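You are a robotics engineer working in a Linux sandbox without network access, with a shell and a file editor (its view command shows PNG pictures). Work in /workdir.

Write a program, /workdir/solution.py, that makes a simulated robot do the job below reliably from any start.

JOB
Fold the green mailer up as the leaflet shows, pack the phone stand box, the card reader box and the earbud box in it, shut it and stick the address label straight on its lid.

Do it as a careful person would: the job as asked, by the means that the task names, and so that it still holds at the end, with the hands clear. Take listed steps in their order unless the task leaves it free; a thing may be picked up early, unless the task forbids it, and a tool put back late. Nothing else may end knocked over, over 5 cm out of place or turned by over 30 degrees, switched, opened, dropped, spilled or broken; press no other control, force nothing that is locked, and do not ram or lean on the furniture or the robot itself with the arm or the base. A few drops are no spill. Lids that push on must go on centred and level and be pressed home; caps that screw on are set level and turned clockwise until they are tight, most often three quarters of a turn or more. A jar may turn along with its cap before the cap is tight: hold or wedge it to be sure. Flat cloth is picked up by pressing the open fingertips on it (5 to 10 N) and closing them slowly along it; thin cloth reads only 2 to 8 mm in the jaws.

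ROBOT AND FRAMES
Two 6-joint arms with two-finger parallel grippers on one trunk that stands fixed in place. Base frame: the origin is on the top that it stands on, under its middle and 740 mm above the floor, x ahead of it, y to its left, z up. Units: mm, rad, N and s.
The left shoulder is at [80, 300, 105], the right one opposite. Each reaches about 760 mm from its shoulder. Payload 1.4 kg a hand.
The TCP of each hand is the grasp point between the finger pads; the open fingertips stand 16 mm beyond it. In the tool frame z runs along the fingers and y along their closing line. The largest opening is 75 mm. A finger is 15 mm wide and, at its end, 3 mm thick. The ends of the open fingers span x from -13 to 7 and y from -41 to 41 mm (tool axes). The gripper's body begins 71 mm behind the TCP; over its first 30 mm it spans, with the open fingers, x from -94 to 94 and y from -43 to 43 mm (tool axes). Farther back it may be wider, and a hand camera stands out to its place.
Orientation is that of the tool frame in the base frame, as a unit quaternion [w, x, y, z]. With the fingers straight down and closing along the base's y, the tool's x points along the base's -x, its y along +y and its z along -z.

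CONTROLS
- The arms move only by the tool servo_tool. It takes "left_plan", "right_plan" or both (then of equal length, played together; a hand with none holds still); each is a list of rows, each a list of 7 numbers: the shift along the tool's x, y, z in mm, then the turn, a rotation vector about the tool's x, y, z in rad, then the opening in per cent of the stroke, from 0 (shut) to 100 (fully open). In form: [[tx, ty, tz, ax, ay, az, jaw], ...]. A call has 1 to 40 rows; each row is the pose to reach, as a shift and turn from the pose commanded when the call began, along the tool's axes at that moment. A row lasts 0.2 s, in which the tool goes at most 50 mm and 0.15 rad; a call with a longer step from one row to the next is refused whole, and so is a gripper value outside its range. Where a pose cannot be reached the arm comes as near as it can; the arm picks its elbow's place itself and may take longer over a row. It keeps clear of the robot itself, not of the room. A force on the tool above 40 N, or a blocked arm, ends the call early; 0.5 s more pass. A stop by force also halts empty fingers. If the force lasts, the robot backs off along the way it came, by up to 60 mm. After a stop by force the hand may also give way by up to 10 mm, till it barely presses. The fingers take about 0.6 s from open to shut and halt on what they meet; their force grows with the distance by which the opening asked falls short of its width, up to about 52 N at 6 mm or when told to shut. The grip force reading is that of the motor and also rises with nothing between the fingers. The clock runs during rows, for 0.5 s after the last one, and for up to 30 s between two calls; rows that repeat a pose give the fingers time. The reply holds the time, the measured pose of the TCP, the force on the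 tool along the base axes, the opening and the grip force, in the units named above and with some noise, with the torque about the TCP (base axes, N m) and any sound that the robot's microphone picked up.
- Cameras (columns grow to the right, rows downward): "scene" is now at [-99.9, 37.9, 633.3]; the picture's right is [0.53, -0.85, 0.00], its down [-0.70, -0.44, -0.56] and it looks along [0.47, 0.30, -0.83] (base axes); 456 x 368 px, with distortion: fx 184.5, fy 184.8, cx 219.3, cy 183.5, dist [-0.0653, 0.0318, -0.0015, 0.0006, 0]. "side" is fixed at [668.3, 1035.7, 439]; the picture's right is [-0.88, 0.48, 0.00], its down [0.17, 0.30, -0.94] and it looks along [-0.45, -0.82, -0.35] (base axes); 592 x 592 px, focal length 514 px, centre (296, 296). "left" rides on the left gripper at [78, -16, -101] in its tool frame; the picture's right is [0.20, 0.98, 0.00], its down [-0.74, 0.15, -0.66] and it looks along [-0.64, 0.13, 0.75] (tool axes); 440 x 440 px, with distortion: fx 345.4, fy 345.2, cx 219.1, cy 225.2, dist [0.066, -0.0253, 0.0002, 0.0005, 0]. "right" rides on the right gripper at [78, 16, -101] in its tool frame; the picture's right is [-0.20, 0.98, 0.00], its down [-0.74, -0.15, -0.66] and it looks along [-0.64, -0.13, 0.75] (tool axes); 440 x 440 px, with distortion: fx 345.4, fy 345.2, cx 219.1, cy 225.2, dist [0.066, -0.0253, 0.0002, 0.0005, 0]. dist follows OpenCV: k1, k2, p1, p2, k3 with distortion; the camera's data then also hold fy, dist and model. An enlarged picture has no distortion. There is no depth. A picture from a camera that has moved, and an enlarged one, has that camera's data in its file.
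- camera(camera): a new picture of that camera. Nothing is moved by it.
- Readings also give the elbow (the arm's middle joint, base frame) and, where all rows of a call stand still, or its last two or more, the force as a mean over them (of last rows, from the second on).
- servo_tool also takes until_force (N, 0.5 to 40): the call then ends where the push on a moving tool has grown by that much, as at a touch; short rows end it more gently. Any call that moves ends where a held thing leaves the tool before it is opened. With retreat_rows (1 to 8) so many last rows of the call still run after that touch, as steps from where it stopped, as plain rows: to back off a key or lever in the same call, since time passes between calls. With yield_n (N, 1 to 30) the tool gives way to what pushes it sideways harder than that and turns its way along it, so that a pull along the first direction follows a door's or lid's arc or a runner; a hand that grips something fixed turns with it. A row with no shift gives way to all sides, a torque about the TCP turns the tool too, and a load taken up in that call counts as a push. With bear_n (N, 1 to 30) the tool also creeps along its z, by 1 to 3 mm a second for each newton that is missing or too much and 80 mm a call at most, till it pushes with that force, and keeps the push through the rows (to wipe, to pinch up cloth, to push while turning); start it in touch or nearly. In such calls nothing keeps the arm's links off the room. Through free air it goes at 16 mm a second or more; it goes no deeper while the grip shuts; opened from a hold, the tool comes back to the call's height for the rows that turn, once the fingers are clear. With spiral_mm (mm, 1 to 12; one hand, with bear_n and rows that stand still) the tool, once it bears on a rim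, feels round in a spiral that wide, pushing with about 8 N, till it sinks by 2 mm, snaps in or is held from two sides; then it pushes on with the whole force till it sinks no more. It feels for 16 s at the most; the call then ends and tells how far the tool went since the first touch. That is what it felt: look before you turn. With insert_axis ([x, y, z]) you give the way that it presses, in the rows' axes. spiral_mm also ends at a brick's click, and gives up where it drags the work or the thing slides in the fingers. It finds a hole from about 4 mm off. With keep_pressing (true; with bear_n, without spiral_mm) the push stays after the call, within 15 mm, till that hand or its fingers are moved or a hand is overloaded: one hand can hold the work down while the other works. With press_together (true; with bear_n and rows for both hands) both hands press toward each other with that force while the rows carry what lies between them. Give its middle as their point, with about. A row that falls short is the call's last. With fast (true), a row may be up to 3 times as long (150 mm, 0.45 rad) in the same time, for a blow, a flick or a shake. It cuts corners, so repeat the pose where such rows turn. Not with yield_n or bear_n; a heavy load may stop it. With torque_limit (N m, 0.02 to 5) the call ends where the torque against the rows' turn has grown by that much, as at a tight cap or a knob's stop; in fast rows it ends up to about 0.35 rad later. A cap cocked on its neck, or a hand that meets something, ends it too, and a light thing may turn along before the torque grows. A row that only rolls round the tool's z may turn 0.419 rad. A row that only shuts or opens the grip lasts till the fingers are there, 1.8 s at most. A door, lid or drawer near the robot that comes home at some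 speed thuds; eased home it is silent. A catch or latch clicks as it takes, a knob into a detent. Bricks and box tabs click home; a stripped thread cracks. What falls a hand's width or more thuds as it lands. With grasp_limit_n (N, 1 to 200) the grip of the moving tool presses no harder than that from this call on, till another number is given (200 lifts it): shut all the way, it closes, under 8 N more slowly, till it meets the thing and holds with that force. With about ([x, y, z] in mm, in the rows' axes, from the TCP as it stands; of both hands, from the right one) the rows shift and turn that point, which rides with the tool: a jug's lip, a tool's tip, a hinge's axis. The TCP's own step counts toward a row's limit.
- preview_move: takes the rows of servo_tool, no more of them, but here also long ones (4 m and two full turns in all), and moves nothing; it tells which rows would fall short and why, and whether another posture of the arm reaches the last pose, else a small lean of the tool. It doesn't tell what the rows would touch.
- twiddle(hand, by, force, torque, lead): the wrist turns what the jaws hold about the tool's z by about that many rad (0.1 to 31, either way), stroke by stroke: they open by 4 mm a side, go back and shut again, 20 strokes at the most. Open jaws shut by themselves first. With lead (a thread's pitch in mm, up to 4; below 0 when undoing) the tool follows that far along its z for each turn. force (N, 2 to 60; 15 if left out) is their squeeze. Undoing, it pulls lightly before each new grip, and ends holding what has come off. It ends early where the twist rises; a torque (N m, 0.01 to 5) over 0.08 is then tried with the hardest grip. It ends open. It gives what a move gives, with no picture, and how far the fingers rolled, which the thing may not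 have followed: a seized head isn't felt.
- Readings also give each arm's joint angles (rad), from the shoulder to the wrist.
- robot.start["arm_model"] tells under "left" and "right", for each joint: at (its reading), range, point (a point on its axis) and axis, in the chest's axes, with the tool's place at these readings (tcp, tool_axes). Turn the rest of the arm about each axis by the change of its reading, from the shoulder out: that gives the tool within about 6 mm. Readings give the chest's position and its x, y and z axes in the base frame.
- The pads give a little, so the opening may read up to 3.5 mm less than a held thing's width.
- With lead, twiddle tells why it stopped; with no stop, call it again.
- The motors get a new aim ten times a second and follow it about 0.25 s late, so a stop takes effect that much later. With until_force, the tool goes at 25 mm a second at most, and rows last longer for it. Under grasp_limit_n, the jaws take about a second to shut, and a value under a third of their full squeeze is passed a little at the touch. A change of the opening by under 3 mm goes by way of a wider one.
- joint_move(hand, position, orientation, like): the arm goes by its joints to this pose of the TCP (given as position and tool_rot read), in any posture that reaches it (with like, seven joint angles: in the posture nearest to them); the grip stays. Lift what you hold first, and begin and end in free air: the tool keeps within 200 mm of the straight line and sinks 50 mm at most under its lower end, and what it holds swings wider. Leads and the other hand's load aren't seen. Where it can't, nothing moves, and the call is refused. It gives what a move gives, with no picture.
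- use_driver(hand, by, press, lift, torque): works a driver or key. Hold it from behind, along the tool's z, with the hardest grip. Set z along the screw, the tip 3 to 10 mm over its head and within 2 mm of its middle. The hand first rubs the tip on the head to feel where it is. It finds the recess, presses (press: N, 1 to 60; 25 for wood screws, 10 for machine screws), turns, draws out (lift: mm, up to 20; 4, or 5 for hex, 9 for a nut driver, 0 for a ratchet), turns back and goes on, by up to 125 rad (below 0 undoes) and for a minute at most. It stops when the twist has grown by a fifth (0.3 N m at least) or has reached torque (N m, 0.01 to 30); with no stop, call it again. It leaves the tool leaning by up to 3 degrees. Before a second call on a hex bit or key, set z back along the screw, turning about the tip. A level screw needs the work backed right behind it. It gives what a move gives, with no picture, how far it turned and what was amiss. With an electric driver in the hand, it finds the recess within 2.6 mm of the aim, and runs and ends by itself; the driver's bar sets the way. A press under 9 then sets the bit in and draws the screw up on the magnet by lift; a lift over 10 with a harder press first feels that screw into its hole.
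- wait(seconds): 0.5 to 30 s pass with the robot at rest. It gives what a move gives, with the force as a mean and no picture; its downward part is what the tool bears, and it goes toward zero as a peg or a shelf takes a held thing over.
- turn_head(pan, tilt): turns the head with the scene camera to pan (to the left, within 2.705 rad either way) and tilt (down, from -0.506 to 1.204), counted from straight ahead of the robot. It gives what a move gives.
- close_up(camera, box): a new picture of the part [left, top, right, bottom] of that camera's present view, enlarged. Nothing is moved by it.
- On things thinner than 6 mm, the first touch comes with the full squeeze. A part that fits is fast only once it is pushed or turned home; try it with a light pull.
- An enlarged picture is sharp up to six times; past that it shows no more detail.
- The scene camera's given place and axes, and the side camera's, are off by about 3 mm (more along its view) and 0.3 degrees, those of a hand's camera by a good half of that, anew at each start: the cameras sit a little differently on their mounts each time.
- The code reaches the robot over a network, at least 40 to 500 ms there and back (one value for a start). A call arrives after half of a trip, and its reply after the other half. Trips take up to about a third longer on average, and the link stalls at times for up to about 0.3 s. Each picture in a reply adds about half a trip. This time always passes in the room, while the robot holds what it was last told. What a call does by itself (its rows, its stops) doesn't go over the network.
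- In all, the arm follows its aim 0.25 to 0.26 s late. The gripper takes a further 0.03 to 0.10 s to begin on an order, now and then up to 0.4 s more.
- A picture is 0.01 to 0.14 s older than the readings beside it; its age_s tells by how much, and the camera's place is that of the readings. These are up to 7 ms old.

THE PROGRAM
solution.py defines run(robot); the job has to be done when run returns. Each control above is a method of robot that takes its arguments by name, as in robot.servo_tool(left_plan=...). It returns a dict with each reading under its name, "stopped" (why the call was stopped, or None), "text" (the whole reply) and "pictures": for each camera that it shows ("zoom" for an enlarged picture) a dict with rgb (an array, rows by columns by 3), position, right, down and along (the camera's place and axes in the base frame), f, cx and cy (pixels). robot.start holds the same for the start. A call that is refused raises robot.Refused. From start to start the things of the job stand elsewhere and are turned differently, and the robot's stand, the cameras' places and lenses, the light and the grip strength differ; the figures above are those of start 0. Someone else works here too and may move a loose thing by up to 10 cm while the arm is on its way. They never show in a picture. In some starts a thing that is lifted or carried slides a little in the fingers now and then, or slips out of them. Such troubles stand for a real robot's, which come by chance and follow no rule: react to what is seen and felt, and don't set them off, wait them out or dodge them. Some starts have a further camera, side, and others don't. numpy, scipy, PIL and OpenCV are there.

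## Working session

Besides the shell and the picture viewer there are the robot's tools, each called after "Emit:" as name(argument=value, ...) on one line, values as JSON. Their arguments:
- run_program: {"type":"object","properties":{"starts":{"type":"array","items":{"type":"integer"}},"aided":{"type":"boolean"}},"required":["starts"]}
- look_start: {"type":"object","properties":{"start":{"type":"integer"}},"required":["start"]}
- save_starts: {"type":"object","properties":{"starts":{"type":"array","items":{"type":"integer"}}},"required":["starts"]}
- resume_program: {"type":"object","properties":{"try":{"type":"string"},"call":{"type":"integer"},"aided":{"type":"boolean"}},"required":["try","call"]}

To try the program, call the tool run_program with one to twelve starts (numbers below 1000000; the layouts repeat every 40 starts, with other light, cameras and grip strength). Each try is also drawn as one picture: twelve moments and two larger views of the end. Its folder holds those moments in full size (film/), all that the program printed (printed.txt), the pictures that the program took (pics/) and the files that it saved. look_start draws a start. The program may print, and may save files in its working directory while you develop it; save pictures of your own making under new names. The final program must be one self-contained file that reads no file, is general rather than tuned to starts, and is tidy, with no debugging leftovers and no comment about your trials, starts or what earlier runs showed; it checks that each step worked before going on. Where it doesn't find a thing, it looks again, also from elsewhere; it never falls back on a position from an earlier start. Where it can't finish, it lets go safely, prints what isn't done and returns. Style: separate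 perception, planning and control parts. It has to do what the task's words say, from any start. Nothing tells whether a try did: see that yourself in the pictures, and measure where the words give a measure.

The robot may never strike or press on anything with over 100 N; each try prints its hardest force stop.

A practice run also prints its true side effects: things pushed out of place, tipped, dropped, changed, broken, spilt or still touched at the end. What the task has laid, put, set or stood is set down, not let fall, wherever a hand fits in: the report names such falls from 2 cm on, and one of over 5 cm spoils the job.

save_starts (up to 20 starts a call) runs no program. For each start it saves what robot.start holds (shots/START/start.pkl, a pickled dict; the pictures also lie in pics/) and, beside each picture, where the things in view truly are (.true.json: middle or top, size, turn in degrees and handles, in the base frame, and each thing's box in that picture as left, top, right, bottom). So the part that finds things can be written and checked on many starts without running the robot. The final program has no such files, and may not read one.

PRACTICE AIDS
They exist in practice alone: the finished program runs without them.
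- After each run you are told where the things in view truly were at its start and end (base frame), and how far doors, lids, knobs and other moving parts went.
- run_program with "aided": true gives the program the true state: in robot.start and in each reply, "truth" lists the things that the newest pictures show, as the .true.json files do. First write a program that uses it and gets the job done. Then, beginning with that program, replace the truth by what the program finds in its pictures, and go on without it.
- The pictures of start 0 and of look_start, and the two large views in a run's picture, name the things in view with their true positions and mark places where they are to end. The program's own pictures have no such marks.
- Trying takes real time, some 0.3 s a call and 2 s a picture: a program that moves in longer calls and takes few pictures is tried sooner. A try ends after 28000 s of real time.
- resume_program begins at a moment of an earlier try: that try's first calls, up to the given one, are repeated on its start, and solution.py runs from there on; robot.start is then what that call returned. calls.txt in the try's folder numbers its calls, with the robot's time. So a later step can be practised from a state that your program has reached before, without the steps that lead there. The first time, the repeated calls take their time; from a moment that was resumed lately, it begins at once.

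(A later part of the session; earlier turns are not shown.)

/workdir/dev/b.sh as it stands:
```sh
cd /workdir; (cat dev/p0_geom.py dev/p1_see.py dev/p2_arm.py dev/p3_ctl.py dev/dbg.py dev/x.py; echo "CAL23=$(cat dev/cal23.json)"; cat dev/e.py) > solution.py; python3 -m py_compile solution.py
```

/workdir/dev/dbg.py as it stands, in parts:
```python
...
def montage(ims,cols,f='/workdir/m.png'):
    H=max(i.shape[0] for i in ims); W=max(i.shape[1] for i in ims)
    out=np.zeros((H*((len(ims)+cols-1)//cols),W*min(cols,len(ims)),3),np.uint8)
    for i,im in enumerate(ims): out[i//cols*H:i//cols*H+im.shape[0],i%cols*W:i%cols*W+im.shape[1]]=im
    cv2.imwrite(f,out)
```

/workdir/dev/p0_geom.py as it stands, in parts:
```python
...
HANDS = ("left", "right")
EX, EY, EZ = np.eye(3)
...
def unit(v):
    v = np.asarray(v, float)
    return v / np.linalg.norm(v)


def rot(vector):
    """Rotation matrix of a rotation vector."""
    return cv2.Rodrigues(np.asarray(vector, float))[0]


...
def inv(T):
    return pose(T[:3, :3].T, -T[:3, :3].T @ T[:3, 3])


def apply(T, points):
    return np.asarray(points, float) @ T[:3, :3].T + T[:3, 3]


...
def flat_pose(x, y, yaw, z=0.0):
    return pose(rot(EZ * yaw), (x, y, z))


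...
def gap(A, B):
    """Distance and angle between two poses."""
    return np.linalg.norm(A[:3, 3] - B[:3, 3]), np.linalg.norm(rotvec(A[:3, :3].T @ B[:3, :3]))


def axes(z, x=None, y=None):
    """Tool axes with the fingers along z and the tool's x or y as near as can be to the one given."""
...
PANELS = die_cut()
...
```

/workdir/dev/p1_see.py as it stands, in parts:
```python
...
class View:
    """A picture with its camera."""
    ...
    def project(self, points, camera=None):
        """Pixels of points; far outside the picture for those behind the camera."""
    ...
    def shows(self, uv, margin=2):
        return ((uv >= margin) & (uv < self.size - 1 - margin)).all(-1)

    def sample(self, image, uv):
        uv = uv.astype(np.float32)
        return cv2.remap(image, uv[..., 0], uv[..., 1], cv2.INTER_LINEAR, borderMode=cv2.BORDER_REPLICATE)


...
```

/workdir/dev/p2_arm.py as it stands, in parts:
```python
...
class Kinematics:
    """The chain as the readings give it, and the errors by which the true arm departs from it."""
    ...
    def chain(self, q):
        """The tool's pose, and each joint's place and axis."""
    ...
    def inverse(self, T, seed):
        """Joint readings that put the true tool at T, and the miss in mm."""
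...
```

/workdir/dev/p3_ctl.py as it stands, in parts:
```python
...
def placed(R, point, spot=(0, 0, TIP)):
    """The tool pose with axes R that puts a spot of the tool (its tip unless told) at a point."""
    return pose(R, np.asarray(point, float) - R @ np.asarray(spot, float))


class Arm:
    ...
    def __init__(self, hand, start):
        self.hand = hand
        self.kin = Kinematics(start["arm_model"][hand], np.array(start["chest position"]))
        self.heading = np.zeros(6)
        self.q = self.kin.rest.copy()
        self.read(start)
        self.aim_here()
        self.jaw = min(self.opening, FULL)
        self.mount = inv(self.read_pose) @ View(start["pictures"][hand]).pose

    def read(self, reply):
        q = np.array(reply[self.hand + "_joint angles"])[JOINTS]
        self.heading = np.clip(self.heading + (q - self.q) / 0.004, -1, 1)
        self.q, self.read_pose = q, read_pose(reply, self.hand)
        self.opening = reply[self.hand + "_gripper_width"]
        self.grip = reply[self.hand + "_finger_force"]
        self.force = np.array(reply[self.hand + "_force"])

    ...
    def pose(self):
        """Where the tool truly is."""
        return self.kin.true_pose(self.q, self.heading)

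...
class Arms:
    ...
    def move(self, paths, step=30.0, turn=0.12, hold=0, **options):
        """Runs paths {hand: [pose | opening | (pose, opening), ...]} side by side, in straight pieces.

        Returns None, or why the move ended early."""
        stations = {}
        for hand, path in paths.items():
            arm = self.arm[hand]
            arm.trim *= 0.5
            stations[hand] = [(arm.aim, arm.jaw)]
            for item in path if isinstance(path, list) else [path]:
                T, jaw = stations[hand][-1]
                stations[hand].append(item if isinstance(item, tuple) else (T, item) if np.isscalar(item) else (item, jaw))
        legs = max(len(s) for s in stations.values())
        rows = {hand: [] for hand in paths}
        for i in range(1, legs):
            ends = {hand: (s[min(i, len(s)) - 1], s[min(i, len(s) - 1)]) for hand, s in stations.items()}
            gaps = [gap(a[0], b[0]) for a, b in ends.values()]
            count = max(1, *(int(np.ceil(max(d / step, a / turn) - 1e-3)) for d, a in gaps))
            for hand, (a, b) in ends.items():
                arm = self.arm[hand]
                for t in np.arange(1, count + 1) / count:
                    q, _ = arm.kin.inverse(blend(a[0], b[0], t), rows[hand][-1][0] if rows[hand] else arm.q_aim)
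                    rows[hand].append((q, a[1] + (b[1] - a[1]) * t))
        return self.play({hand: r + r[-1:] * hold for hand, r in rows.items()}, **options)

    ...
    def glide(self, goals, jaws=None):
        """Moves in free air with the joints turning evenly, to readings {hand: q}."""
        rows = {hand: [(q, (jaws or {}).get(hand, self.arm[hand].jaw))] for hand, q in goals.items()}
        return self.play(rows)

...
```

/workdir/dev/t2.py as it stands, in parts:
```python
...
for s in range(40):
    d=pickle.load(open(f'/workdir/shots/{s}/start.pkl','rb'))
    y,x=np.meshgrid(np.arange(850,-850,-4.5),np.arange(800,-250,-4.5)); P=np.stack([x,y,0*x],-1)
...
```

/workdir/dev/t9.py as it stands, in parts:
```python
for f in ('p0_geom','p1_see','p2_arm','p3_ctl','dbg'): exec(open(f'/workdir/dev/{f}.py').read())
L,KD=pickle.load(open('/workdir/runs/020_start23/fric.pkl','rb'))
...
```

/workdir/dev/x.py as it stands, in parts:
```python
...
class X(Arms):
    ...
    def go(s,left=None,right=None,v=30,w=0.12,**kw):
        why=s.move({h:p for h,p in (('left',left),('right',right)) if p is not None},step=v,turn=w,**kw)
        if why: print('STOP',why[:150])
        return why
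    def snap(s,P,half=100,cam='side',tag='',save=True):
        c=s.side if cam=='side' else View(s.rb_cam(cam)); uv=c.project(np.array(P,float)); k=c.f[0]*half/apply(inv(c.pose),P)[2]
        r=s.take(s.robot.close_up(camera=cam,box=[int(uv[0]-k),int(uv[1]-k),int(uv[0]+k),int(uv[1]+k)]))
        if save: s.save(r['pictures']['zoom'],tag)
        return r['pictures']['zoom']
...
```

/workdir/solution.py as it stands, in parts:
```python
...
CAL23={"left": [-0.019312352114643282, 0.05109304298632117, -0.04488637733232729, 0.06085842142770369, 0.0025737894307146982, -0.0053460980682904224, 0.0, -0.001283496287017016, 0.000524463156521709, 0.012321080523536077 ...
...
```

View /workdir/m.png

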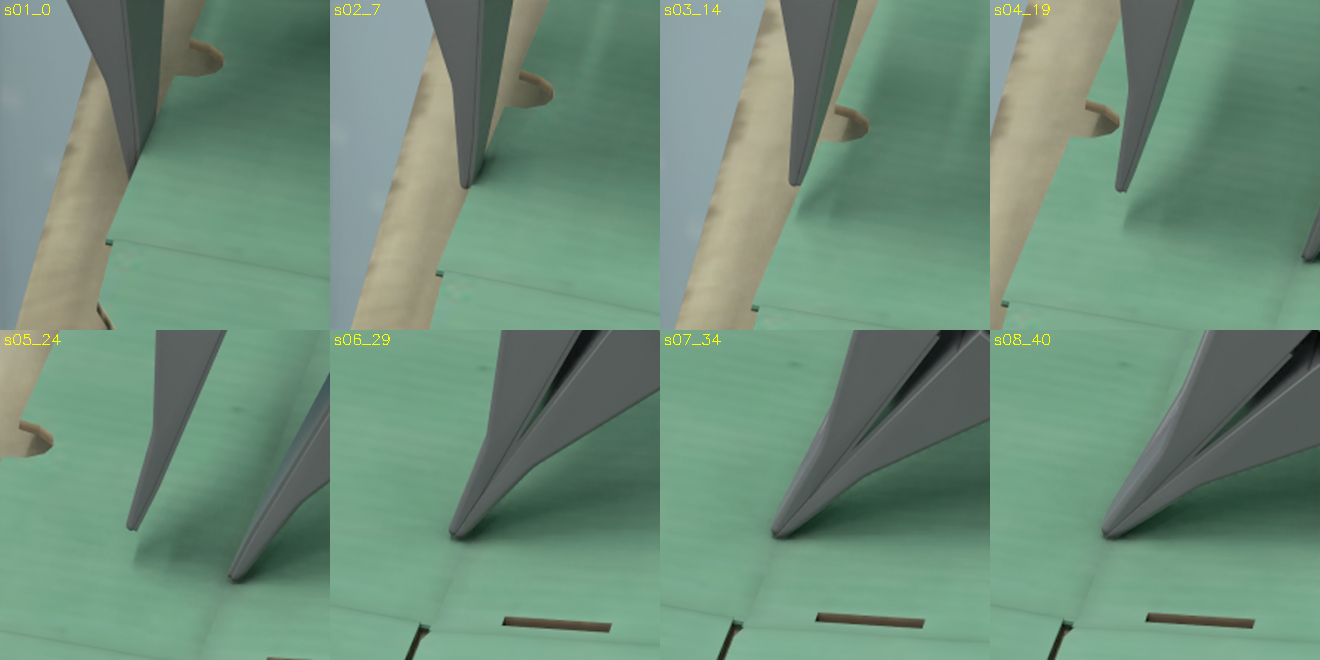

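```bash
cd /workdir
ls shots/0 shots/0/pics; python3 - <<'EOF'
import json,glob
d=json.load(open('/workdir/shots/5/pics/000_scene.true.json')); d=d if isinstance(d,list) else d
print(type(d)); 
for t in (d if isinstance(d,list) else d.get('things',[]))[:20]: print({k:v for k,v in t.items() if k not in('box',)})
EOF
```

```text
shots/0:
pics
start.pkl

shots/0/pics:
000_left.json
000_left.png
000_left.true.json
000_right.json
000_right.png
000_right.true.json
000_scene.json
000_scene.png
000_scene.true.json
000_side.json
000_side.png
000_side.true.json
<class 'dict'>
{'name': 'green mailer', 'centre': [282.0, 471.0, 2.0], 'size': [206.0, 123.0, 3.0], 'yaw': -156.0, 'tilt': 0, 'foot_top_z': [0.0, 3.0]}
{'name': 'phone stand box', 'centre': [558.0, 586.0, 9.0], 'size': [100.0, 45.0, 17.0], 'yaw': -174.0, 'tilt': 0, 'foot_top_z': [0.0, 17.0]}
{'name': 'green mailer inside', 'top': [283.0, 467.0, 3.0], 'size': [162.0, 96.0], 'yaw': -156.0}
{'name': 'card reader box', 'centre': [555.0, 390.0, 9.0], 'size': [70.0, 40.0, 17.0], 'yaw': 166.0, 'tilt': 0, 'foot_top_z': [0.0, 17.0]}
{'name': 'earbud box', 'centre': [426.0, 660.0, 10.0], 'size': [55.0, 55.0, 20.0], 'yaw': -167.0, 'tilt': 0, 'foot_top_z': [0.0, 20.0]}
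{'name': 'address label', 'centre': [180.0, -21.0, 75.0], 'size': [100.0, 92.0, 0.0], 'yaw': -126.0, 'tilt': 0, 'foot_top_z': [74.0, 76.0]}
{'name': 'green mailer right front ear', 'centre': [127.0, 502.0, 2.0], 'handles': [[109.0, 490.0, 2.0]], 'moves': 'turns', 'axis': [-0.41, 0.91, 0.0], 'pivot': [152.0, 516.0, 2.0], 'now': -0.0, 'shut_open': [90.0, 0.0]}
{'name': 'green mailer front wall', 'centre': [243.0, 556.0, 2.0], 'moves': 'turns', 'axis': [0.91, 0.41, 0.0], 'pivot': [256.0, 527.0, 2.0], 'now': 0.0, 'shut_open': [90.0, 0.0]}
{'name': 'green mailer right outer wall', 'centre': [158.0, 414.0, 2.0], 'moves': 'turns', 'axis': [-0.41, 0.91, 0.0], 'pivot': [188.0, 428.0, 2.0], 'now': 0.0, 'shut_open': [90.0, 0.0]}
{'name': 'green mailer right wall top', 'centre': [125.0, 400.0, 2.0], 'moves': 'turns', 'axis': [-0.41, 0.91, 0.0], 'pivot': [128.0, 401.0, 2.0], 'now': 0.0, 'shut_open': [90.0, 0.0]}
{'name': 'green mailer right inner wall', 'centre': [93.0, 385.0, 2.0], 'handles': [[71.0, 375.0, 2.0]], 'moves': 'turns', 'axis': [-0.41, 0.91, 0.0], 'pivot': [122.0, 398.0, 2.0], 'now': 0.0, 'shut_open': [90.0, 0.0]}
{'name': 'green mailer right back ear', 'centre': [204.0, 334.0, 2.0], 'handles': [[182.0, 328.0, 2.0]], 'moves': 'turns', 'axis': [-0.41, 0.91, 0.0], 'pivot': [230.0, 343.0, 2.0], 'now': 0.0, 'shut_open': [90.0, 0.0]}
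{'name': 'green mailer left front ear', 'centre': [359.0, 608.0, 2.0], 'handles': [[381.0, 613.0, 2.0]], 'moves': 'turns', 'axis': [0.41, -0.91, 0.0], 'pivot': [333.0, 598.0, 2.0], 'now': -0.0, 'shut_open': [90.0, 0.0]}
{'name': 'label feeder', 'centre': [210.0, -43.0, 38.0], 'size': [120.0, 118.0, 75.0], 'yaw': -126.0, 'tilt': 0, 'foot_top_z': [0.0, 75.0]}
{'name': 'green mailer back wall', 'centre': [321.0, 385.0, 2.0], 'moves': 'turns', 'axis': [-0.91, -0.41, 0.0], 'pivot': [307.0, 415.0, 2.0], 'now': -0.0, 'shut_open': [90.0, 0.0]}
{'name': 'green mailer left outer wall', 'centre': [406.0, 527.0, 2.0], 'moves': 'turns', 'axis': [0.41, -0.91, 0.0], 'pivot': [376.0, 513.0, 2.0], 'now': 0.0, 'shut_open': [90.0, 0.0]}
```

```bash
cd /workdir; cat > dev/lay.py <<'EOF'
import sys
for f in ('p0_geom','p1_see','dbg'): exec(open(f'/workdir/dev/{f}.py').read())
def things(s):
    T={}
    for f in glob.glob(f'/workdir/shots/{s}/pics/*.true.json'):
        for t in json.load(open(f))['things']: T[t['name'].replace('green mailer ','')]=t
    return T
def mailer(T):
    m=T['green mailer']; y=np.radians(m['yaw']-90); d=np.array(m['centre'][:2])-np.array(T['inside']['top'][:2]) if 'inside' in T else np.array(T['front wall']['centre'][:2])-m['centre'][:2]
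    if d@[np.cos(y),np.sin(y)]<0: y+=np.pi
    return flat_pose(*m['centre'][:2],y)
if __name__=='__main__':
  ims=[]; k=4.
  for s in map(int,sys.argv[1:]):
    st=pickle.load(open(f'/workdir/shots/{s}/start.pkl','rb')); T=things(s)
    xs=np.arange(850,-450,-k); ys=np.arange(900,-900,-k); G=np.stack([*np.meshgrid(xs,ys,indexing='ij'),np.zeros((len(xs),len(ys)))],-1)
    im=np.zeros(G.shape,np.uint8)
    for cam in ('side','scene'):
        v=View(st['pictures'][cam]); uv=v.project(G); ok=v.shows(uv); im[ok]=(255*(v.sample(v.rgb,uv)[ok][:,::-1]/255.)**0.6).astype(np.uint8)
    px=lambda P: np.round(np.stack([(900-P[...,1])/k,(850-P[...,0])/k],-1)).astype(np.int32)
    M=mailer(T)
    for n,p in PANELS.items(): cv2.polylines(im,[px(apply(M,np.c_[p.outline,np.zeros(len(p.outline))]))],True,(0,255,0) if n!='front' else (0,0,255))
    for n in ('phone stand box','card reader box','earbud box','label feeder','address label'):
        if n in T:
            t=T[n]; P=apply(flat_pose(*t['centre'][:2],np.radians(t['yaw'])),np.array([[1,1,0],[1,-1,0],[-1,-1,0],[-1,1,0]])*t['size']/2); cv2.polylines(im,[px(P)],True,(255,255,0),1)
    for c in ((60,300),(60,-300),(0,0)): cv2.circle(im,tuple(px(np.array(c,float)).tolist()),11,(255,0,255),1)
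    cv2.putText(im,str(s),(3,18),0,0.6,(0,255,255),2); ims.append(im)
  montage(ims,4)
EOF
python3 dev/lay.py 0 1 2 23 3 7 4 36 5 11 13 16 33 26 34 39
```

```text
(no output)
```

View /workdir/m.png

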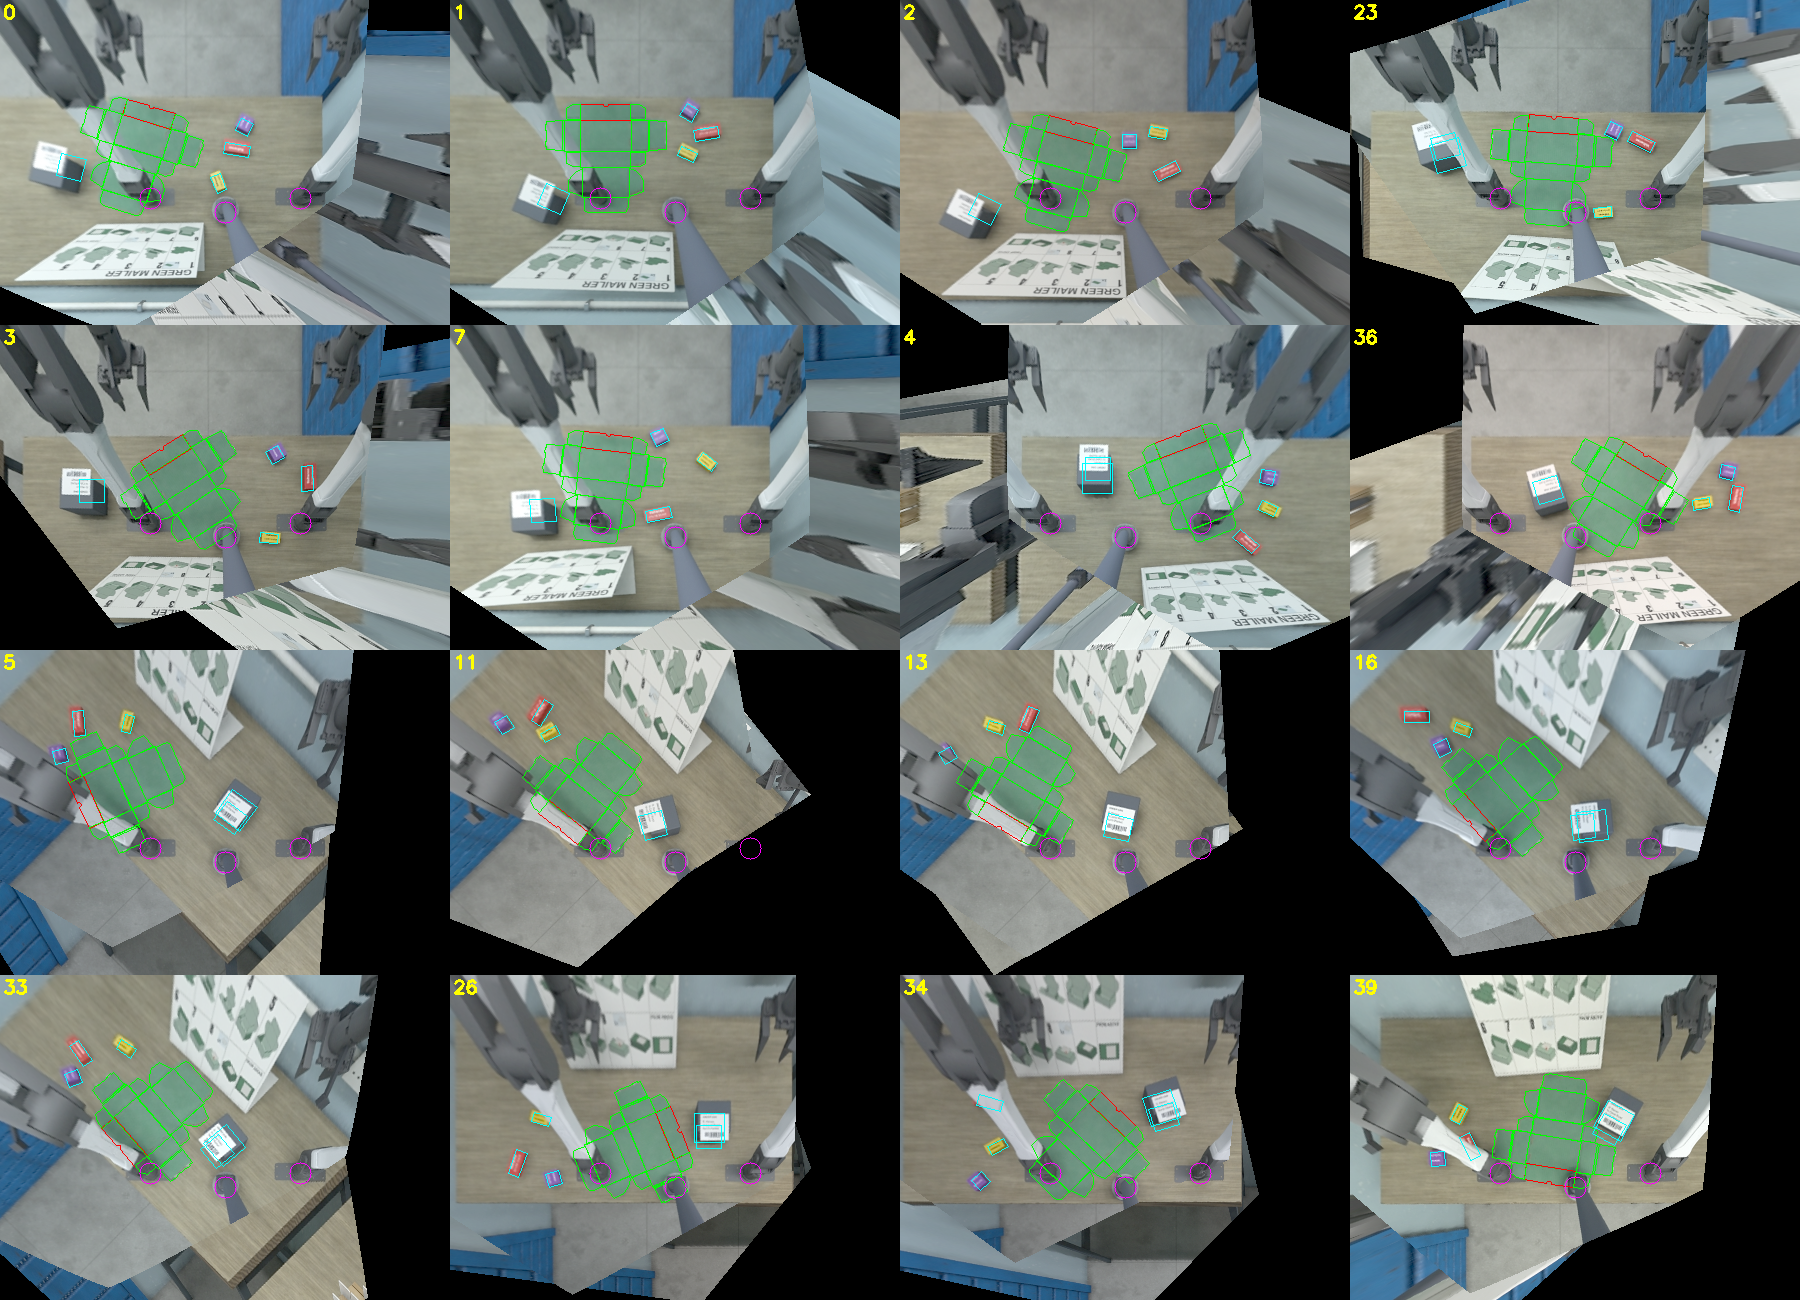

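```bash
cd /workdir; python3 - <<'EOF'
for f in ('p0_geom','p1_see','p2_arm','p3_ctl','dbg'): exec(open(f'/workdir/dev/{f}.py').read())
for s in (23,5):
  st=pickle.load(open(f'/workdir/shots/{s}/start.pkl','rb'))
  for h in HANDS[:2 if s==23 else 1]:
    K=Kinematics(st['arm_model'][h],np.array(st['chest position']))
    print(h,K.rest,K.low,K.high); T,pl,tu=K.chain(np.zeros(6)); print(np.c_[pl,tu]); print(T[:3])
EOF
ls runs/026_start23/film | head -3; python3 -c "
import mujoco;print(mujoco.__version__)
import os
for b in ('osmesa','egl'):
    os.system('MUJOCO_GL=%s python3 -c \"import mujoco;m=mujoco.MjModel.from_xml_string(\\'<mujoco/>\\');r=mujoco.Renderer(m);print(\\'ok\\')\" 2>&1 | tail -1'%b)
"
```

```text
left [0.01 0.43 1.34 1.37 1.56 0.01] [-2.58 -1.54  0.03 -1.54  0.03 -2.06] [3.02 2.06 3.05 1.54 3.11 2.06]
[[ 60.1  299.7   64.1    0.     0.    -1.  ]
 [ 80.1  299.7  105.    -0.     1.     0.  ]
 [ 80.08 299.68 369.02  -0.     1.    -0.  ]
 [ 20.05 299.68 614.03  -0.     1.     0.  ]
 [-19.45 299.69 688.05  -1.    -0.    -0.  ]
 [ 20.05 264.42 688.02   0.     1.     0.  ]]
[[  1.    -0.     0.    64.04]
 [  0.    -0.    -1.   133.47]
 [  0.     1.    -0.   688.07]]
right [0.   0.43 1.27 1.44 1.56 0.01] [-2.58 -1.54  0.03 -1.54  0.03 -2.06] [3.02 2.06 3.05 1.54 3.11 2.06]
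[[  60.1  -300.3    64.1     0.      0.      1.  ]
 [  80.1  -300.27  105.     -0.      1.      0.  ]
 [  80.08 -300.28  369.01   -0.      1.      0.  ]
 [  20.08 -300.31  613.99   -0.      1.      0.  ]
 [ -19.47 -300.26  687.96    1.      0.      0.  ]
 [  20.01 -264.94  687.97   -0.      1.     -0.  ]]
[[   1.      0.     -0.     64.02]
 [   0.     -0.      1.   -134.  ]
 [   0.     -1.     -0.    688.03]]
left [-1.03  0.02  1.76  1.37  1.58 -1.02] [-2.58 -1.54  0.03 -1.54  0.03 -2.06] [3.02 2.06 3.05 1.54 3.11 2.06]
[[ 59.9  300.    64.1    0.     0.    -1.  ]
 [ 79.86 299.97 105.    -0.     1.     0.  ]
 [ 79.88 299.99 369.07  -0.     1.    -0.  ]
 [ 19.96 300.01 614.13  -0.     1.    -0.  ]
 [-19.51 299.92 688.13  -1.    -0.     0.  ]
 [ 19.99 264.61 688.22  -0.     1.    -0.  ]]
[[  1.    -0.     0.    63.99]
 [  0.     0.    -1.   133.63]
 [  0.     1.     0.   688.19]]
00_29s.png
01_40s.png
02_40s.png
AttributeError: 'NoneType' object has no attribute 'glGetError'
AttributeError: 'NoneType' object has no attribute 'eglQueryString'
3.10.0
```

```bash
cd /workdir; cat > dev/e.py <<'EOF'
def run(robot):
    c=X(robot,CAL23,23); S=c.side.pose[:3,3]; out=[]
    P=np.array([330,470,190.]); d=unit((S-P)*[1,1,0]); z=np.cross(d,EZ)
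    if z[0]<0: z=-z
    for R,w in ((axes(z,x=EZ),75),(axes(z,x=-EZ),75),(axes(z,x=d),75),(axes(z,x=-d),75),(axes(z,x=d),0),(axes(z,x=EZ),0)):
        T=placed(R,P+z*100); q,miss=c['left'].kin.inverse(T,c['left'].kin.rest); print(q,miss)
        if miss>3: continue
        c.glide({'left':q},{'left':w}); c.go(left=w,hold=3)
        pic=c.snap(apply(c['left'].pose,(-20,0,-90)),150); out.append((pic,c['left'].q.copy(),c['left'].pose,w))
    pickle.dump(out,open('hand.pkl','wb'))
EOF
sh dev/b.sh
```

```text
(no output)
```

Emit:
resume_program(try="020_start23", call=1, aided=true)

```text
start 23: the program ran to its end; ended at 34 s after 13 calls; force stops 0; side effects: none; picture: runs/027_start23/film.png
truly, at the start (base frame, mm): green mailer middle [259.0, 95.0, 2.0], turned 86.0 degrees; phone stand box middle [284.0, -264.0, 9.0], turned 64.0 degrees; green mailer inside top [255.0, 95.0, 3.0], turned 86.0 degrees; card reader box middle [3.0, -109.0, 9.0], turned 95.0 degrees; earbud box middle [328.0, -152.0, 10.0], turned -24.0 degrees; address label middle [266.0, 519.0, 75.0], turned 106.0 degrees; green mailer right front ear middle [360.0, 216.0, 2.0], turned to -0.0 degrees (shut 90.0, open 0.0); green mailer right inner wall middle [272.0, 301.0, 2.0], turned to 0.0 degrees (shut 90.0, open 0.0); green mailer right wall top middle [270.0, 266.0, 2.0], turned to 0.0 degrees (shut 90.0, open 0.0); green mailer right outer wall middle [268.0, 230.0, 2.0], turned to 0.0 degrees (shut 90.0, open 0.0); green mailer front wall middle [352.0, 89.0, 2.0], turned to 0.0 degrees (shut 90.0, open 0.0); green mailer right back ear middle [175.0, 228.0, 2.0], turned to 0.0 degrees (shut 90.0, open 0.0); green mailer left inner wall middle [246.0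, -112.0, 2.0], turned to 0.0 degrees (shut 90.0, open 0.0); label feeder middle [230.0, 509.0, 38.0], turned 106.0 degrees; green mailer left front ear middle [343.0, -38.0, 2.0], turned to -0.0 degrees (shut 90.0, open 0.0); green mailer left wall top middle [248.0, -77.0, 2.0], turned to 0.0 degrees (shut 90.0, open 0.0)
truly, at the end (base frame, mm): green mailer middle [259.0, 95.0, 2.0], turned 86.0 degrees; phone stand box middle [284.0, -264.0, 9.0], turned 64.0 degrees; green mailer inside top [255.0, 95.0, 3.0], turned 86.0 degrees; card reader box middle [3.0, -109.0, 9.0], turned 95.0 degrees; earbud box middle [328.0, -152.0, 10.0], turned -24.0 degrees; address label middle [265.0, 528.0, 75.0], turned 111.0 degrees; label feeder middle [231.0, 515.0, 38.0], turned 111.0 degrees; green mailer right inner wall middle [272.0, 301.0, 2.0], turned to 0.0 degrees (shut 90.0, open 0.0); green mailer right wall top middle [270.0, 266.0, 2.0], turned to 0.0 degrees (shut 90.0, open 0.0); green mailer right front ear middle [360.0, 216.0, 2.0], turned to -0.0 degrees (shut 90.0, open 0.0); green mailer right outer wall middle [268.0, 230.0, 2.0], turned to 0.0 degrees (shut 90.0, open 0.0); green mailer left inner wall middle [246.0, -112.0, 2.0], turned to 0.0 degrees (shut 90.0, open 0.0); green mailer right back ear middle [175.0, 228.0, 2.0], turned to 0.0 degrees (shut 90.0, open 0.0); green mailer left wall top middle [248.0, -77.0, 2.0], turned to 0.0 degrees (shut 90.0, open 0.0); green mailer left front ear middle [343.0, -38.0, 2.0], turned to -0.0 degrees (shut 90.0, open 0.0); green mailer front wall middle [352.0, 89.0, 2.0], turned to 0.0 degrees (shut 90.0, open 0.0)
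truly, parts that move: green mailer right front ear turns from 90 (shut) to 0 (open) degrees: -0 at the start, -0 to -0 on the way, -0 at the end; green mailer right inner wall turns from 90 (shut) to 0 (open) degrees: 0 at the start, 0 to 0 on the way, 0 at the end; green mailer right wall top turns from 90 (shut) to 0 (open) degrees: 0 at the start, 0 to 0 on the way, 0 at the end; green mailer right outer wall turns from 90 (shut) to 0 (open) degrees: 0 at the start, 0 to 0 on the way, 0 at the end; green mailer front wall turns from 90 (shut) to 0 (open) degrees: 0 at the start, 0 to 0 on the way, 0 at the end; green mailer right back ear turns from 90 (shut) to 0 (open) degrees: 0 at the start, 0 to 0 on the way, 0 at the end; green mailer left inner wall turns from 90 (shut) to 0 (open) degrees: 0 at the start, 0 to 0 on the way, 0 at the end; green mailer left front ear turns from 90 (shut) to 0 (open) degrees: -0 at the start, -0 to -0 on the way, -0 at the end
[-0.62  0.18  2.86 -1.54  1.06 -2.06] 225.14998738356934
[-0.69 -0.29  2.63 -0.85  0.97  0.01] 0.017819262226911027
[-0.53 -0.24  2.81 -1.08  1.14 -1.57] 0.07583458292017065
[-0.82 -0.03  2.63 -1.11  0.84  1.58] 0.010600510484163604
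[-0.53 -0.24  2.81 -1.08  1.14 -1.57] 0.07583458292017065
[-0.62  0.18  2.86 -1.54  1.06 -2.06] 225.14998738356934
```

```bash
cd /workdir; cat > dev/t10.py <<'EOF'
for f in ('p0_geom','p1_see','p2_arm','p3_ctl','dbg'): exec(open(f'/workdir/dev/{f}.py').read())
out=pickle.load(open('/workdir/runs/027_start23/hand.pkl','rb')); ims=[]; k=2
for i,(pic,q,T,w) in enumerate(out):
    v=View(pic); zs=np.arange(-260,40,1/k); us=np.arange(150,-150,-1/k); Z,U=np.meshgrid(zs,us)
    if i==0: P=np.stack([U,0*U,Z],-1)
    else: P=np.stack([0*U-30,U,Z],-1)
    im=(255*(v.sample(v.rgb,v.project(apply(T,P)))[:,:,::-1]/255.)**0.5).astype(np.uint8).copy()
    for z in range(-250,40,50): cv2.line(im,(int((z+260)*k),0),(int((z+260)*k),600),(0,200,255),1); cv2.putText(im,str(z),(int((z+260)*k)+2,12),0,.45,(0,0,255),1)
    for u in range(-100,150,50): cv2.line(im,(0,int((150-u)*k)),(600,int((150-u)*k)),(0,200,255),1); cv2.putText(im,str(u),(2,int((150-u)*k)-2),0,.45,(0,0,255),1)
    print(apply(inv(T),v.pose[:3,3])); ims.append(im)
montage([ims[0],ims[1],ims[2]],3)
EOF
python3 dev/t10.py
```

```text
[-620.64 1263.1   -81.56]
[1259.03  624.47  -69.87]
[-1265.86  -614.4    -79.61]
[1262.51  617.15  -70.01]
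```

View /workdir/m.png

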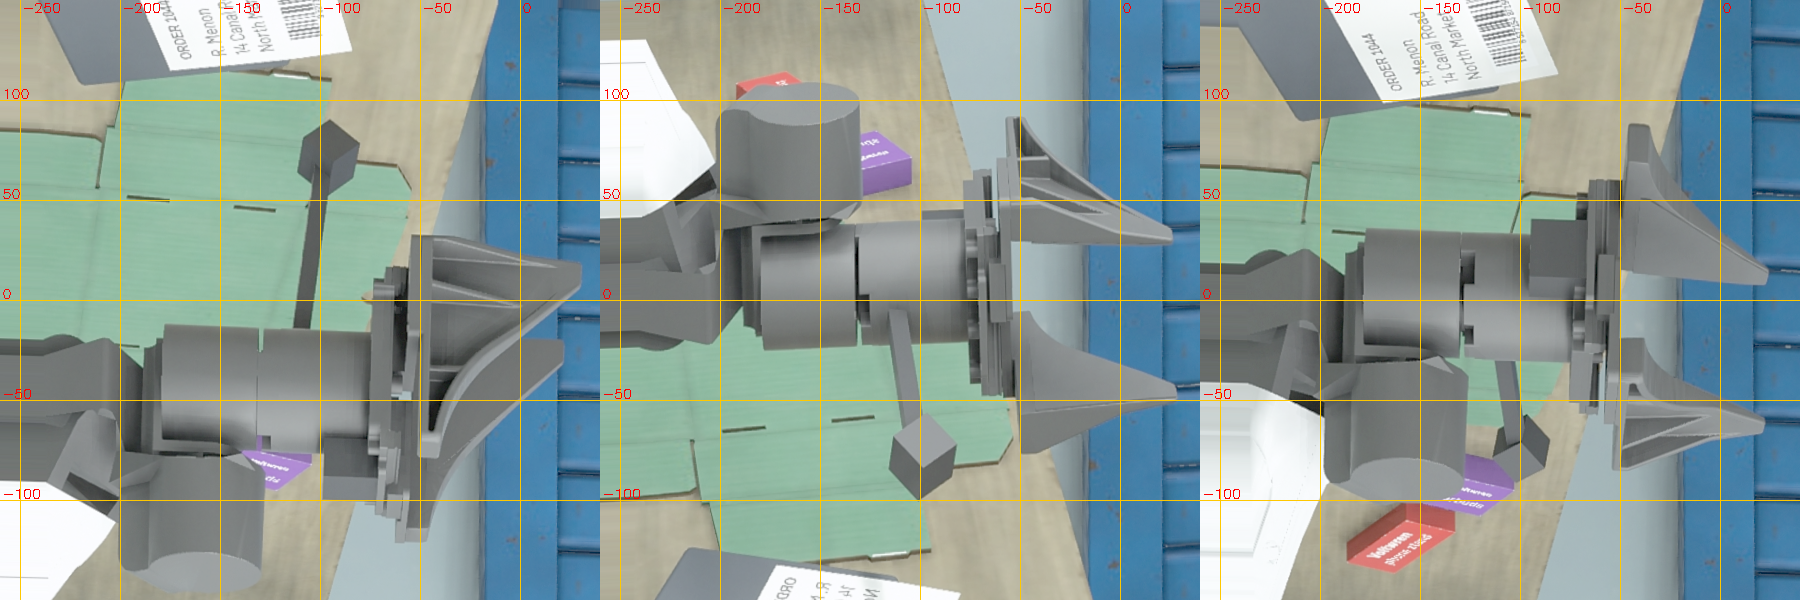

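```bash
cd /workdir
python3 - <<'EOF'
for f in ('p0_geom','p1_see','p2_arm','p3_ctl','dbg'): exec(open(f'/workdir/dev/{f}.py').read())
for s in range(0,40,4):
    st=pickle.load(open(f'/workdir/shots/{s}/start.pkl','rb')); pan,tilt=st['head pan, tilt']; v=View(st['pictures']['scene'])
    H=pose(rot(EZ*pan)); C=inv(H)@v.pose; D=rot(EY*-tilt)@C[:3,:3]
    print(s,pan,tilt,C[:3,3],D.ravel(),v.f,v.size)
print({k:type(v) for k,v in st.items()}); print({k:(v if k!='rgb' else v.shape) for k,v in st['pictures']['left'].items()})
EOF
grep -n "close_up\|camera" runs/026_start23/calls.txt | head -2; ls runs/026_start23/pics | head -4; cat runs/026_start23/pics/*zoom*.json | head -30 | tr -d '\n ' | cut -c1-600
```

```text
0 0.562 0.977 [-64.34  85.31 633.3 ] [-0. -0.  1. -1.  0. -0. -0. -1. -0.] [184.5 184.8] [456 368]
4 -0.565 1.005 [-65.81 -85.76 631.3 ] [-0. -0.  1. -1.  0. -0. -0. -1. -0.] [196.2 196.5] [456 368]
8 0.48 0.949 [-69.19  73.9  635.3 ] [ 0. -0.  1. -1. -0.  0.  0. -1. -0.] [189.3 189.6] [456 368]
12 0.454 0.965 [-71.92  70.15 634.3 ] [-0.  0.  1. -1.  0. -0. -0. -1.  0.] [182.5 182.7] [456 368]
16 0.318 0.976 [-80.83  49.98 633.5 ] [ 0.  0.  1. -1. -0.  0.  0. -1.  0.] [226.7 227. ] [456 368]
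20 0.565 1.136 [-74.57  85.76 622.9 ] [ 0. -0.  1. -1. -0.  0.  0. -1. -0.] [219.9 220.2] [456 368]
24 0.415 1.173 [-88.57  64.6  620.7 ] [ 0. -0.  1. -1. -0.  0.  0. -1. -0.] [198.4 198.7] [456 368]
28 0.436 1.155 [-85.89  67.6  621.7 ] [ 0. -0.  1. -1. -0.  0.  0. -1. -0.] [254.  254.3] [456 368]
32 0.527 1.028 [-70.49  80.47 629.8 ] [-0. -0.  1. -1.  0. -0. -0. -1. -0.] [244.3 244.6] [456 368]
36 -0.496 1.031 [-72.98 -76.1  629.7 ] [ 0.  0.  1. -1. -0.  0.  0. -1.  0.] [219.  219.3] [456 368]
{'stopped': <class 'NoneType'>, 'text': <class 'str'>, 'time_s': <class 'float'>, 'left_position': <class 'list'>, 'left_tool_rot': <class 'list'>, 'left_force': <class 'list'>, 'left_moment': <class 'list'>, 'left_gripper_width': <class 'float'>, 'left_finger_force': <class 'float'>, 'left_joint angles': <class 'list'>, 'left_elbow': <class 'list'>, 'right_position': <class 'list'>, 'right_tool_rot': <class 'list'>, 'right_force': <class 'list'>, 'right_moment': <class 'list'>, 'right_gripper_width': <class 'float'>, 'right_finger_force': <class 'float'>, 'right_joint angles': <class 'list'>, 'right_elbow': <class 'list'>, 'chest position': <class 'list'>, 'chest axes': <class 'list'>, 'head pan, tilt': <class 'list'>, 'pictures': <class 'dict'>, 'arm_model': <class 'dict'>}
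{'position': array([321.5, 280.5, 233. ]), 'right': array([-0.21,  0.98, -0.01]), 'down': array([0.73, 0.16, 0.66]), 'along': array([ 0.65,  0.13, -0.75]), 'f': 345.4, 'cx': 219.1, 'cy': 225.2, 'fy': 345.2, 'dist': array([ 0.07, -0.03,  0.  ,  0.  ,  0.  ]), 'model': 'radial', 'age_s': 0.044, 'rgb': (440, 440, 3)}
1:1 0.1 s close_up
11:11 19.0 s camera
028_zoom.json
028_zoom.png
038_zoom.json
038_zoom.png
{"position":[187.0,1729.8,796.0],"right":[-0.9991,-0.0417,0.0],"down":[-0.0162,0.3878,-0.9216],"along":[0.0385,-0.9208,-0.3881],"f":8915.7,"cx":767.4,"cy":-159.0,"age_s":0.083}{"position":[187.0,1729.8,796.0],"right":[-0.9991,-0.0417,0.0],"down":[-0.0162,0.3878,-0.9216],"along":[0.0385,-0.9208,-0.3881],"f":13012.1,"cx":1272.0,"cy":-480.0,"age_s":0.057}{"position":[187.0,1729.8,796.0],"right":[-0.9991,-0.0417,0.0],"down":[-0.0162,0.3878,-0.9216],"along":[0.0385,-0.9208,-0.3881],"f":13012.1,"cx":1264.0,"cy":-416.0,"age_s":0.066}{"position":[187.0,1729.8,796.0],"right":[-0.9991,-0.0417,0.0],"down
```

```bash
cd /workdir; cp dev/p2_arm.py dev/p2_old.py; cat > dev/p2_arm.py <<'EOF'


# ----------------------------------------------------------------------------
# The arms' model. Joint vectors and poses may be stacked along leading axes.
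# ----------------------------------------------------------------------------

JOINTS = [0, 1, 3, 4, 5, 6]
TIP = 16.0
FULL = 75.0
# Sections of a finger, from its tip back: z, least x, thickness.
FINGER = np.array([(TIP, -5, 3), (-5, -24, 7), (-30, -46, 16), (-42, -61, 21), (-54, -94, 25), (-66, -94, 25)])


def finger_points(opening, side):
    """Corner points of one finger in the tool frame, section by section."""
    return np.array([[(x, side * (opening / 2 + t), z) for x in (back, 7) for t in (0, thick)] for z, back, thick in FINGER])


def dot(a, b):
    return (a * b).sum(-1)


class Kinematics:
    """The chain as the readings give it, and the errors by which the true arm departs from it."""

    UPPER, FORE, CRANK, WRIST, HAND, ASIDE = 264.0, 245.0, 60.0, 74.0, 166.2, 44.0
    # Spread of: joint offsets, sag per N m, play with the last turn, play with gravity, camera shift, camera turn.
    SPREAD = np.concatenate([[.025, .03, .03, .05, .03, .03], [1e-5, .002, .002, .012, .015, .01], [.002] * 6,
                             [1e-5, 1e-5, 1e-5, .005, .004, .006], [1.5] * 3, [.003] * 3])

    def __init__(self, model, chest):
        self.rest = np.array(model["at"])[JOINTS]
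        self.low, self.high = np.array(model["range"])[JOINTS].T
        self.base = np.array([*(np.array(model["point"][0]) + chest)[:2], model["point"][1][2] + chest[2]])
        self.side = np.sign(self.base[1])
        self.errors = np.zeros(len(self.SPREAD))

    def chain(self, q):
        """The tool's pose, and each joint's place and axis."""
        q = np.asarray(q, float)
        a, b, c, d, e, f = np.moveaxis(q[..., None], -2, 0)
        out = np.cos(a) * EX - self.side * np.sin(a) * EY
        across = np.cross(EZ, out)

        def along(angle):
            return np.sin(angle) * out + np.cos(angle) * EZ

        under = along(b + c + d + np.pi / 2)
        shoulder = self.base + 20 * out
        elbow = shoulder + self.UPPER * along(b)
        wrist = elbow + self.FORE * along(b + c) - self.CRANK * along(b + c + np.pi / 2)
        centre = wrist + self.WRIST * along(b + c + d)
        z = np.sin(e) * along(b + c + d) - self.side * np.cos(e) * across
        x = np.cos(f) * under - self.side * np.sin(f) * np.cross(z, under)
        T = np.zeros(q.shape[:-1] + (4, 4))
        T[..., :3, :] = np.stack([x, np.cross(z, x), z, centre + self.HAND * z + self.ASIDE * x], -1)
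        T[..., 3, 3] = 1
        places = np.stack([self.base + 0 * out, shoulder, elbow, wrist, centre, centre], -2)
        return T, places, np.stack([0 * out - self.side * EZ, across, across, across, -self.side * under, -self.side * z], -2)

    def forward(self, q):
        return self.chain(q)[0]

    def solve(self, T):
        """The true joint angles that give a tool pose, and by how many mm it lies beyond reach."""
        x, z = T[..., :3, 0], T[..., :3, 2]
        centre = T[..., :3, 3] - self.HAND * z - self.ASIDE * x - self.base
        heading = np.arctan2(centre[..., 1], centre[..., 0])
        out = np.stack([np.cos(heading), np.sin(heading), 0 * heading], -1)
        pitch = np.arctan2(dot(z, out), z[..., 2]) % (2 * np.pi)
        under = np.cos(pitch)[..., None] * out - np.sin(pitch)[..., None] * EZ
        r = dot(centre, out) - 20 - self.WRIST * np.sin(pitch)
        h = centre[..., 2] - self.WRIST * np.cos(pitch)
        fore, span = np.hypot(self.FORE, self.CRANK), np.hypot(r, h)
        bend = np.arccos(np.clip((span ** 2 - self.UPPER ** 2 - fore ** 2) / (2 * self.UPPER * fore), -1, 1))
        b = np.arctan2(r, h) - np.arctan2(fore * np.sin(bend), self.UPPER + fore * np.cos(bend))
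        c = bend + np.arctan2(self.CRANK, self.FORE)
        e = np.arccos(np.clip(-self.side * dot(z, np.cross(EZ, out)), -1, 1))
        f = np.arctan2(-self.side * dot(x, np.cross(z, under)), dot(x, under))
        return np.stack([-self.side * heading, b, c, pitch - b - c, e, f], -1), span - self.UPPER - fore

    def gravity(self, q):
        """Rough torque of the arm's weight on each joint, N m."""
        T, places, turns = self.chain(q)
        masses = np.array([0, 1.2, 1.0, 0.45, 0.35, 0.7])
        centres = places.copy()
        centres[..., 1:3, :] = (places[..., 1:3, :] + places[..., 2:4, :]) / 2
        centres[..., 3, :] = places[..., 4, :]
        centres[..., 5, :] = T[..., :3, :] @ np.array([-38, 0, -90, 1])
        beyond = np.cumsum(masses[::-1])[::-1, None]
        lever = np.cumsum((centres * masses[:, None])[..., ::-1, :], -2)[..., ::-1, :] - beyond * places
        return 9.81e-3 * (turns[..., 1] * lever[..., 0] - turns[..., 0] * lever[..., 1])

    def departure(self, q, heading=0.0, errors=None, load=None):
        """True joint angles less the read ones; heading tells which way each joint last turned."""
        e = self.errors if errors is None else errors
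        load = self.gravity(q) if load is None else load
        return e[:6] + e[6:12] * load + e[12:18] * heading + e[18:24] * np.tanh(load / 0.03)

    def true_pose(self, q, heading=0.0):
        return self.forward(q + self.departure(q, heading))

    def inverse(self, T):
        """The joint readings that put the true tool at T, or as near as the joints' ranges allow."""
        true = self.solve(T)[0]
        return np.clip(true - self.departure(true - self.errors[:6]), self.low, self.high)

    def slack(self, T):
        """How far a pose lies within the joints' ranges and the arm's reach, rad."""
        true, beyond = self.solve(T)
        q = true - self.errors[:6]
        return np.minimum(np.minimum(q - self.low, self.high - q).min(-1), -(beyond + 8) / 100)
EOF
sed -i 's/q, _ = arm.kin.inverse(blend(a\[0\], b\[0\], t), rows\[hand\]\[-1\]\[0\] if rows\[hand\] else arm.q_aim)/q = arm.kin.inverse(blend(a[0], b[0], t))/' dev/p3_ctl.py
python3 - <<'EOF'
for f in ('p0_geom','p1_see','p2_old','dbg'): exec(open(f'/workdir/dev/{f}.py').read())
Old=Kinematics; exec(open('/workdir/dev/p2_arm.py').read())
st=pickle.load(open('/workdir/shots/23/start.pkl','rb')); rng=np.random.default_rng(0); cal=json.load(open('/workdir/dev/cal23.json'))
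for h in HANDS:
    A=Old(st['arm_model'][h],np.array(st['chest position'])); B=Kinematics(st['arm_model'][h],np.array(st['chest position'])); A.errors=B.errors=np.array(cal[h])
    Q=B.rest+rng.normal(0,.4,(200,6)); Q=np.clip(Q,B.low,B.high); T=B.forward(Q)
    print(np.max([gap(A.forward(q),t) for q,t in zip(Q,T)],0), np.median(np.abs(B.solve(T)[0]-Q).max(1)), np.abs(A.gravity(Q[0])-B.gravity(Q)[0]).max(), np.median([gap(B.true_pose(B.inverse(t)),t)[0] for t in T]))
# reach table: max inward tilt & vertical height
for r in (150,200,250,300,350,400,450,500,550,600,650):
    o=[]
    for z in (0,65,130):
        ok=[t for t in range(-70,91,2) if B.slack(placed_:=pose(R:=axes([np.sin(np.radians(t)),0,-np.cos(np.radians(t))],y=EY),np.array([60+r,-300,z])-R@[0,0,16]))>0.05]
        o.append((min(ok),max(ok)) if ok else None)
    print(r,o)
EOF
```

```text
[0.12 0.  ] 4.440892098500626e-16 0.1421227680628787 0.053727723780425334
[0.13 0.  ] 4.440892098500626e-16 0.1005192513315466 0.2263121968981493
150 [(-46, 46), (-24, 52), (4, 62)]
200 [(-38, 50), (-20, 64), (0, 70)]
250 [(-30, 54), (-16, 68), (0, 84)]
300 [(-22, 60), (-10, 72), (2, 84)]
350 [(-16, 74), (-6, 80), (6, 90)]
400 [(-8, 78), (0, 88), (10, 90)]
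450 [(0, 82), (6, 90), (16, 90)]
500 [(10, 86), (16, 90), (24, 90)]
550 [(22, 90), (26, 90), (34, 90)]
600 [(32, 90), (38, 90), (44, 90)]
650 [(44, 90), (48, 90), (54, 90)]
```

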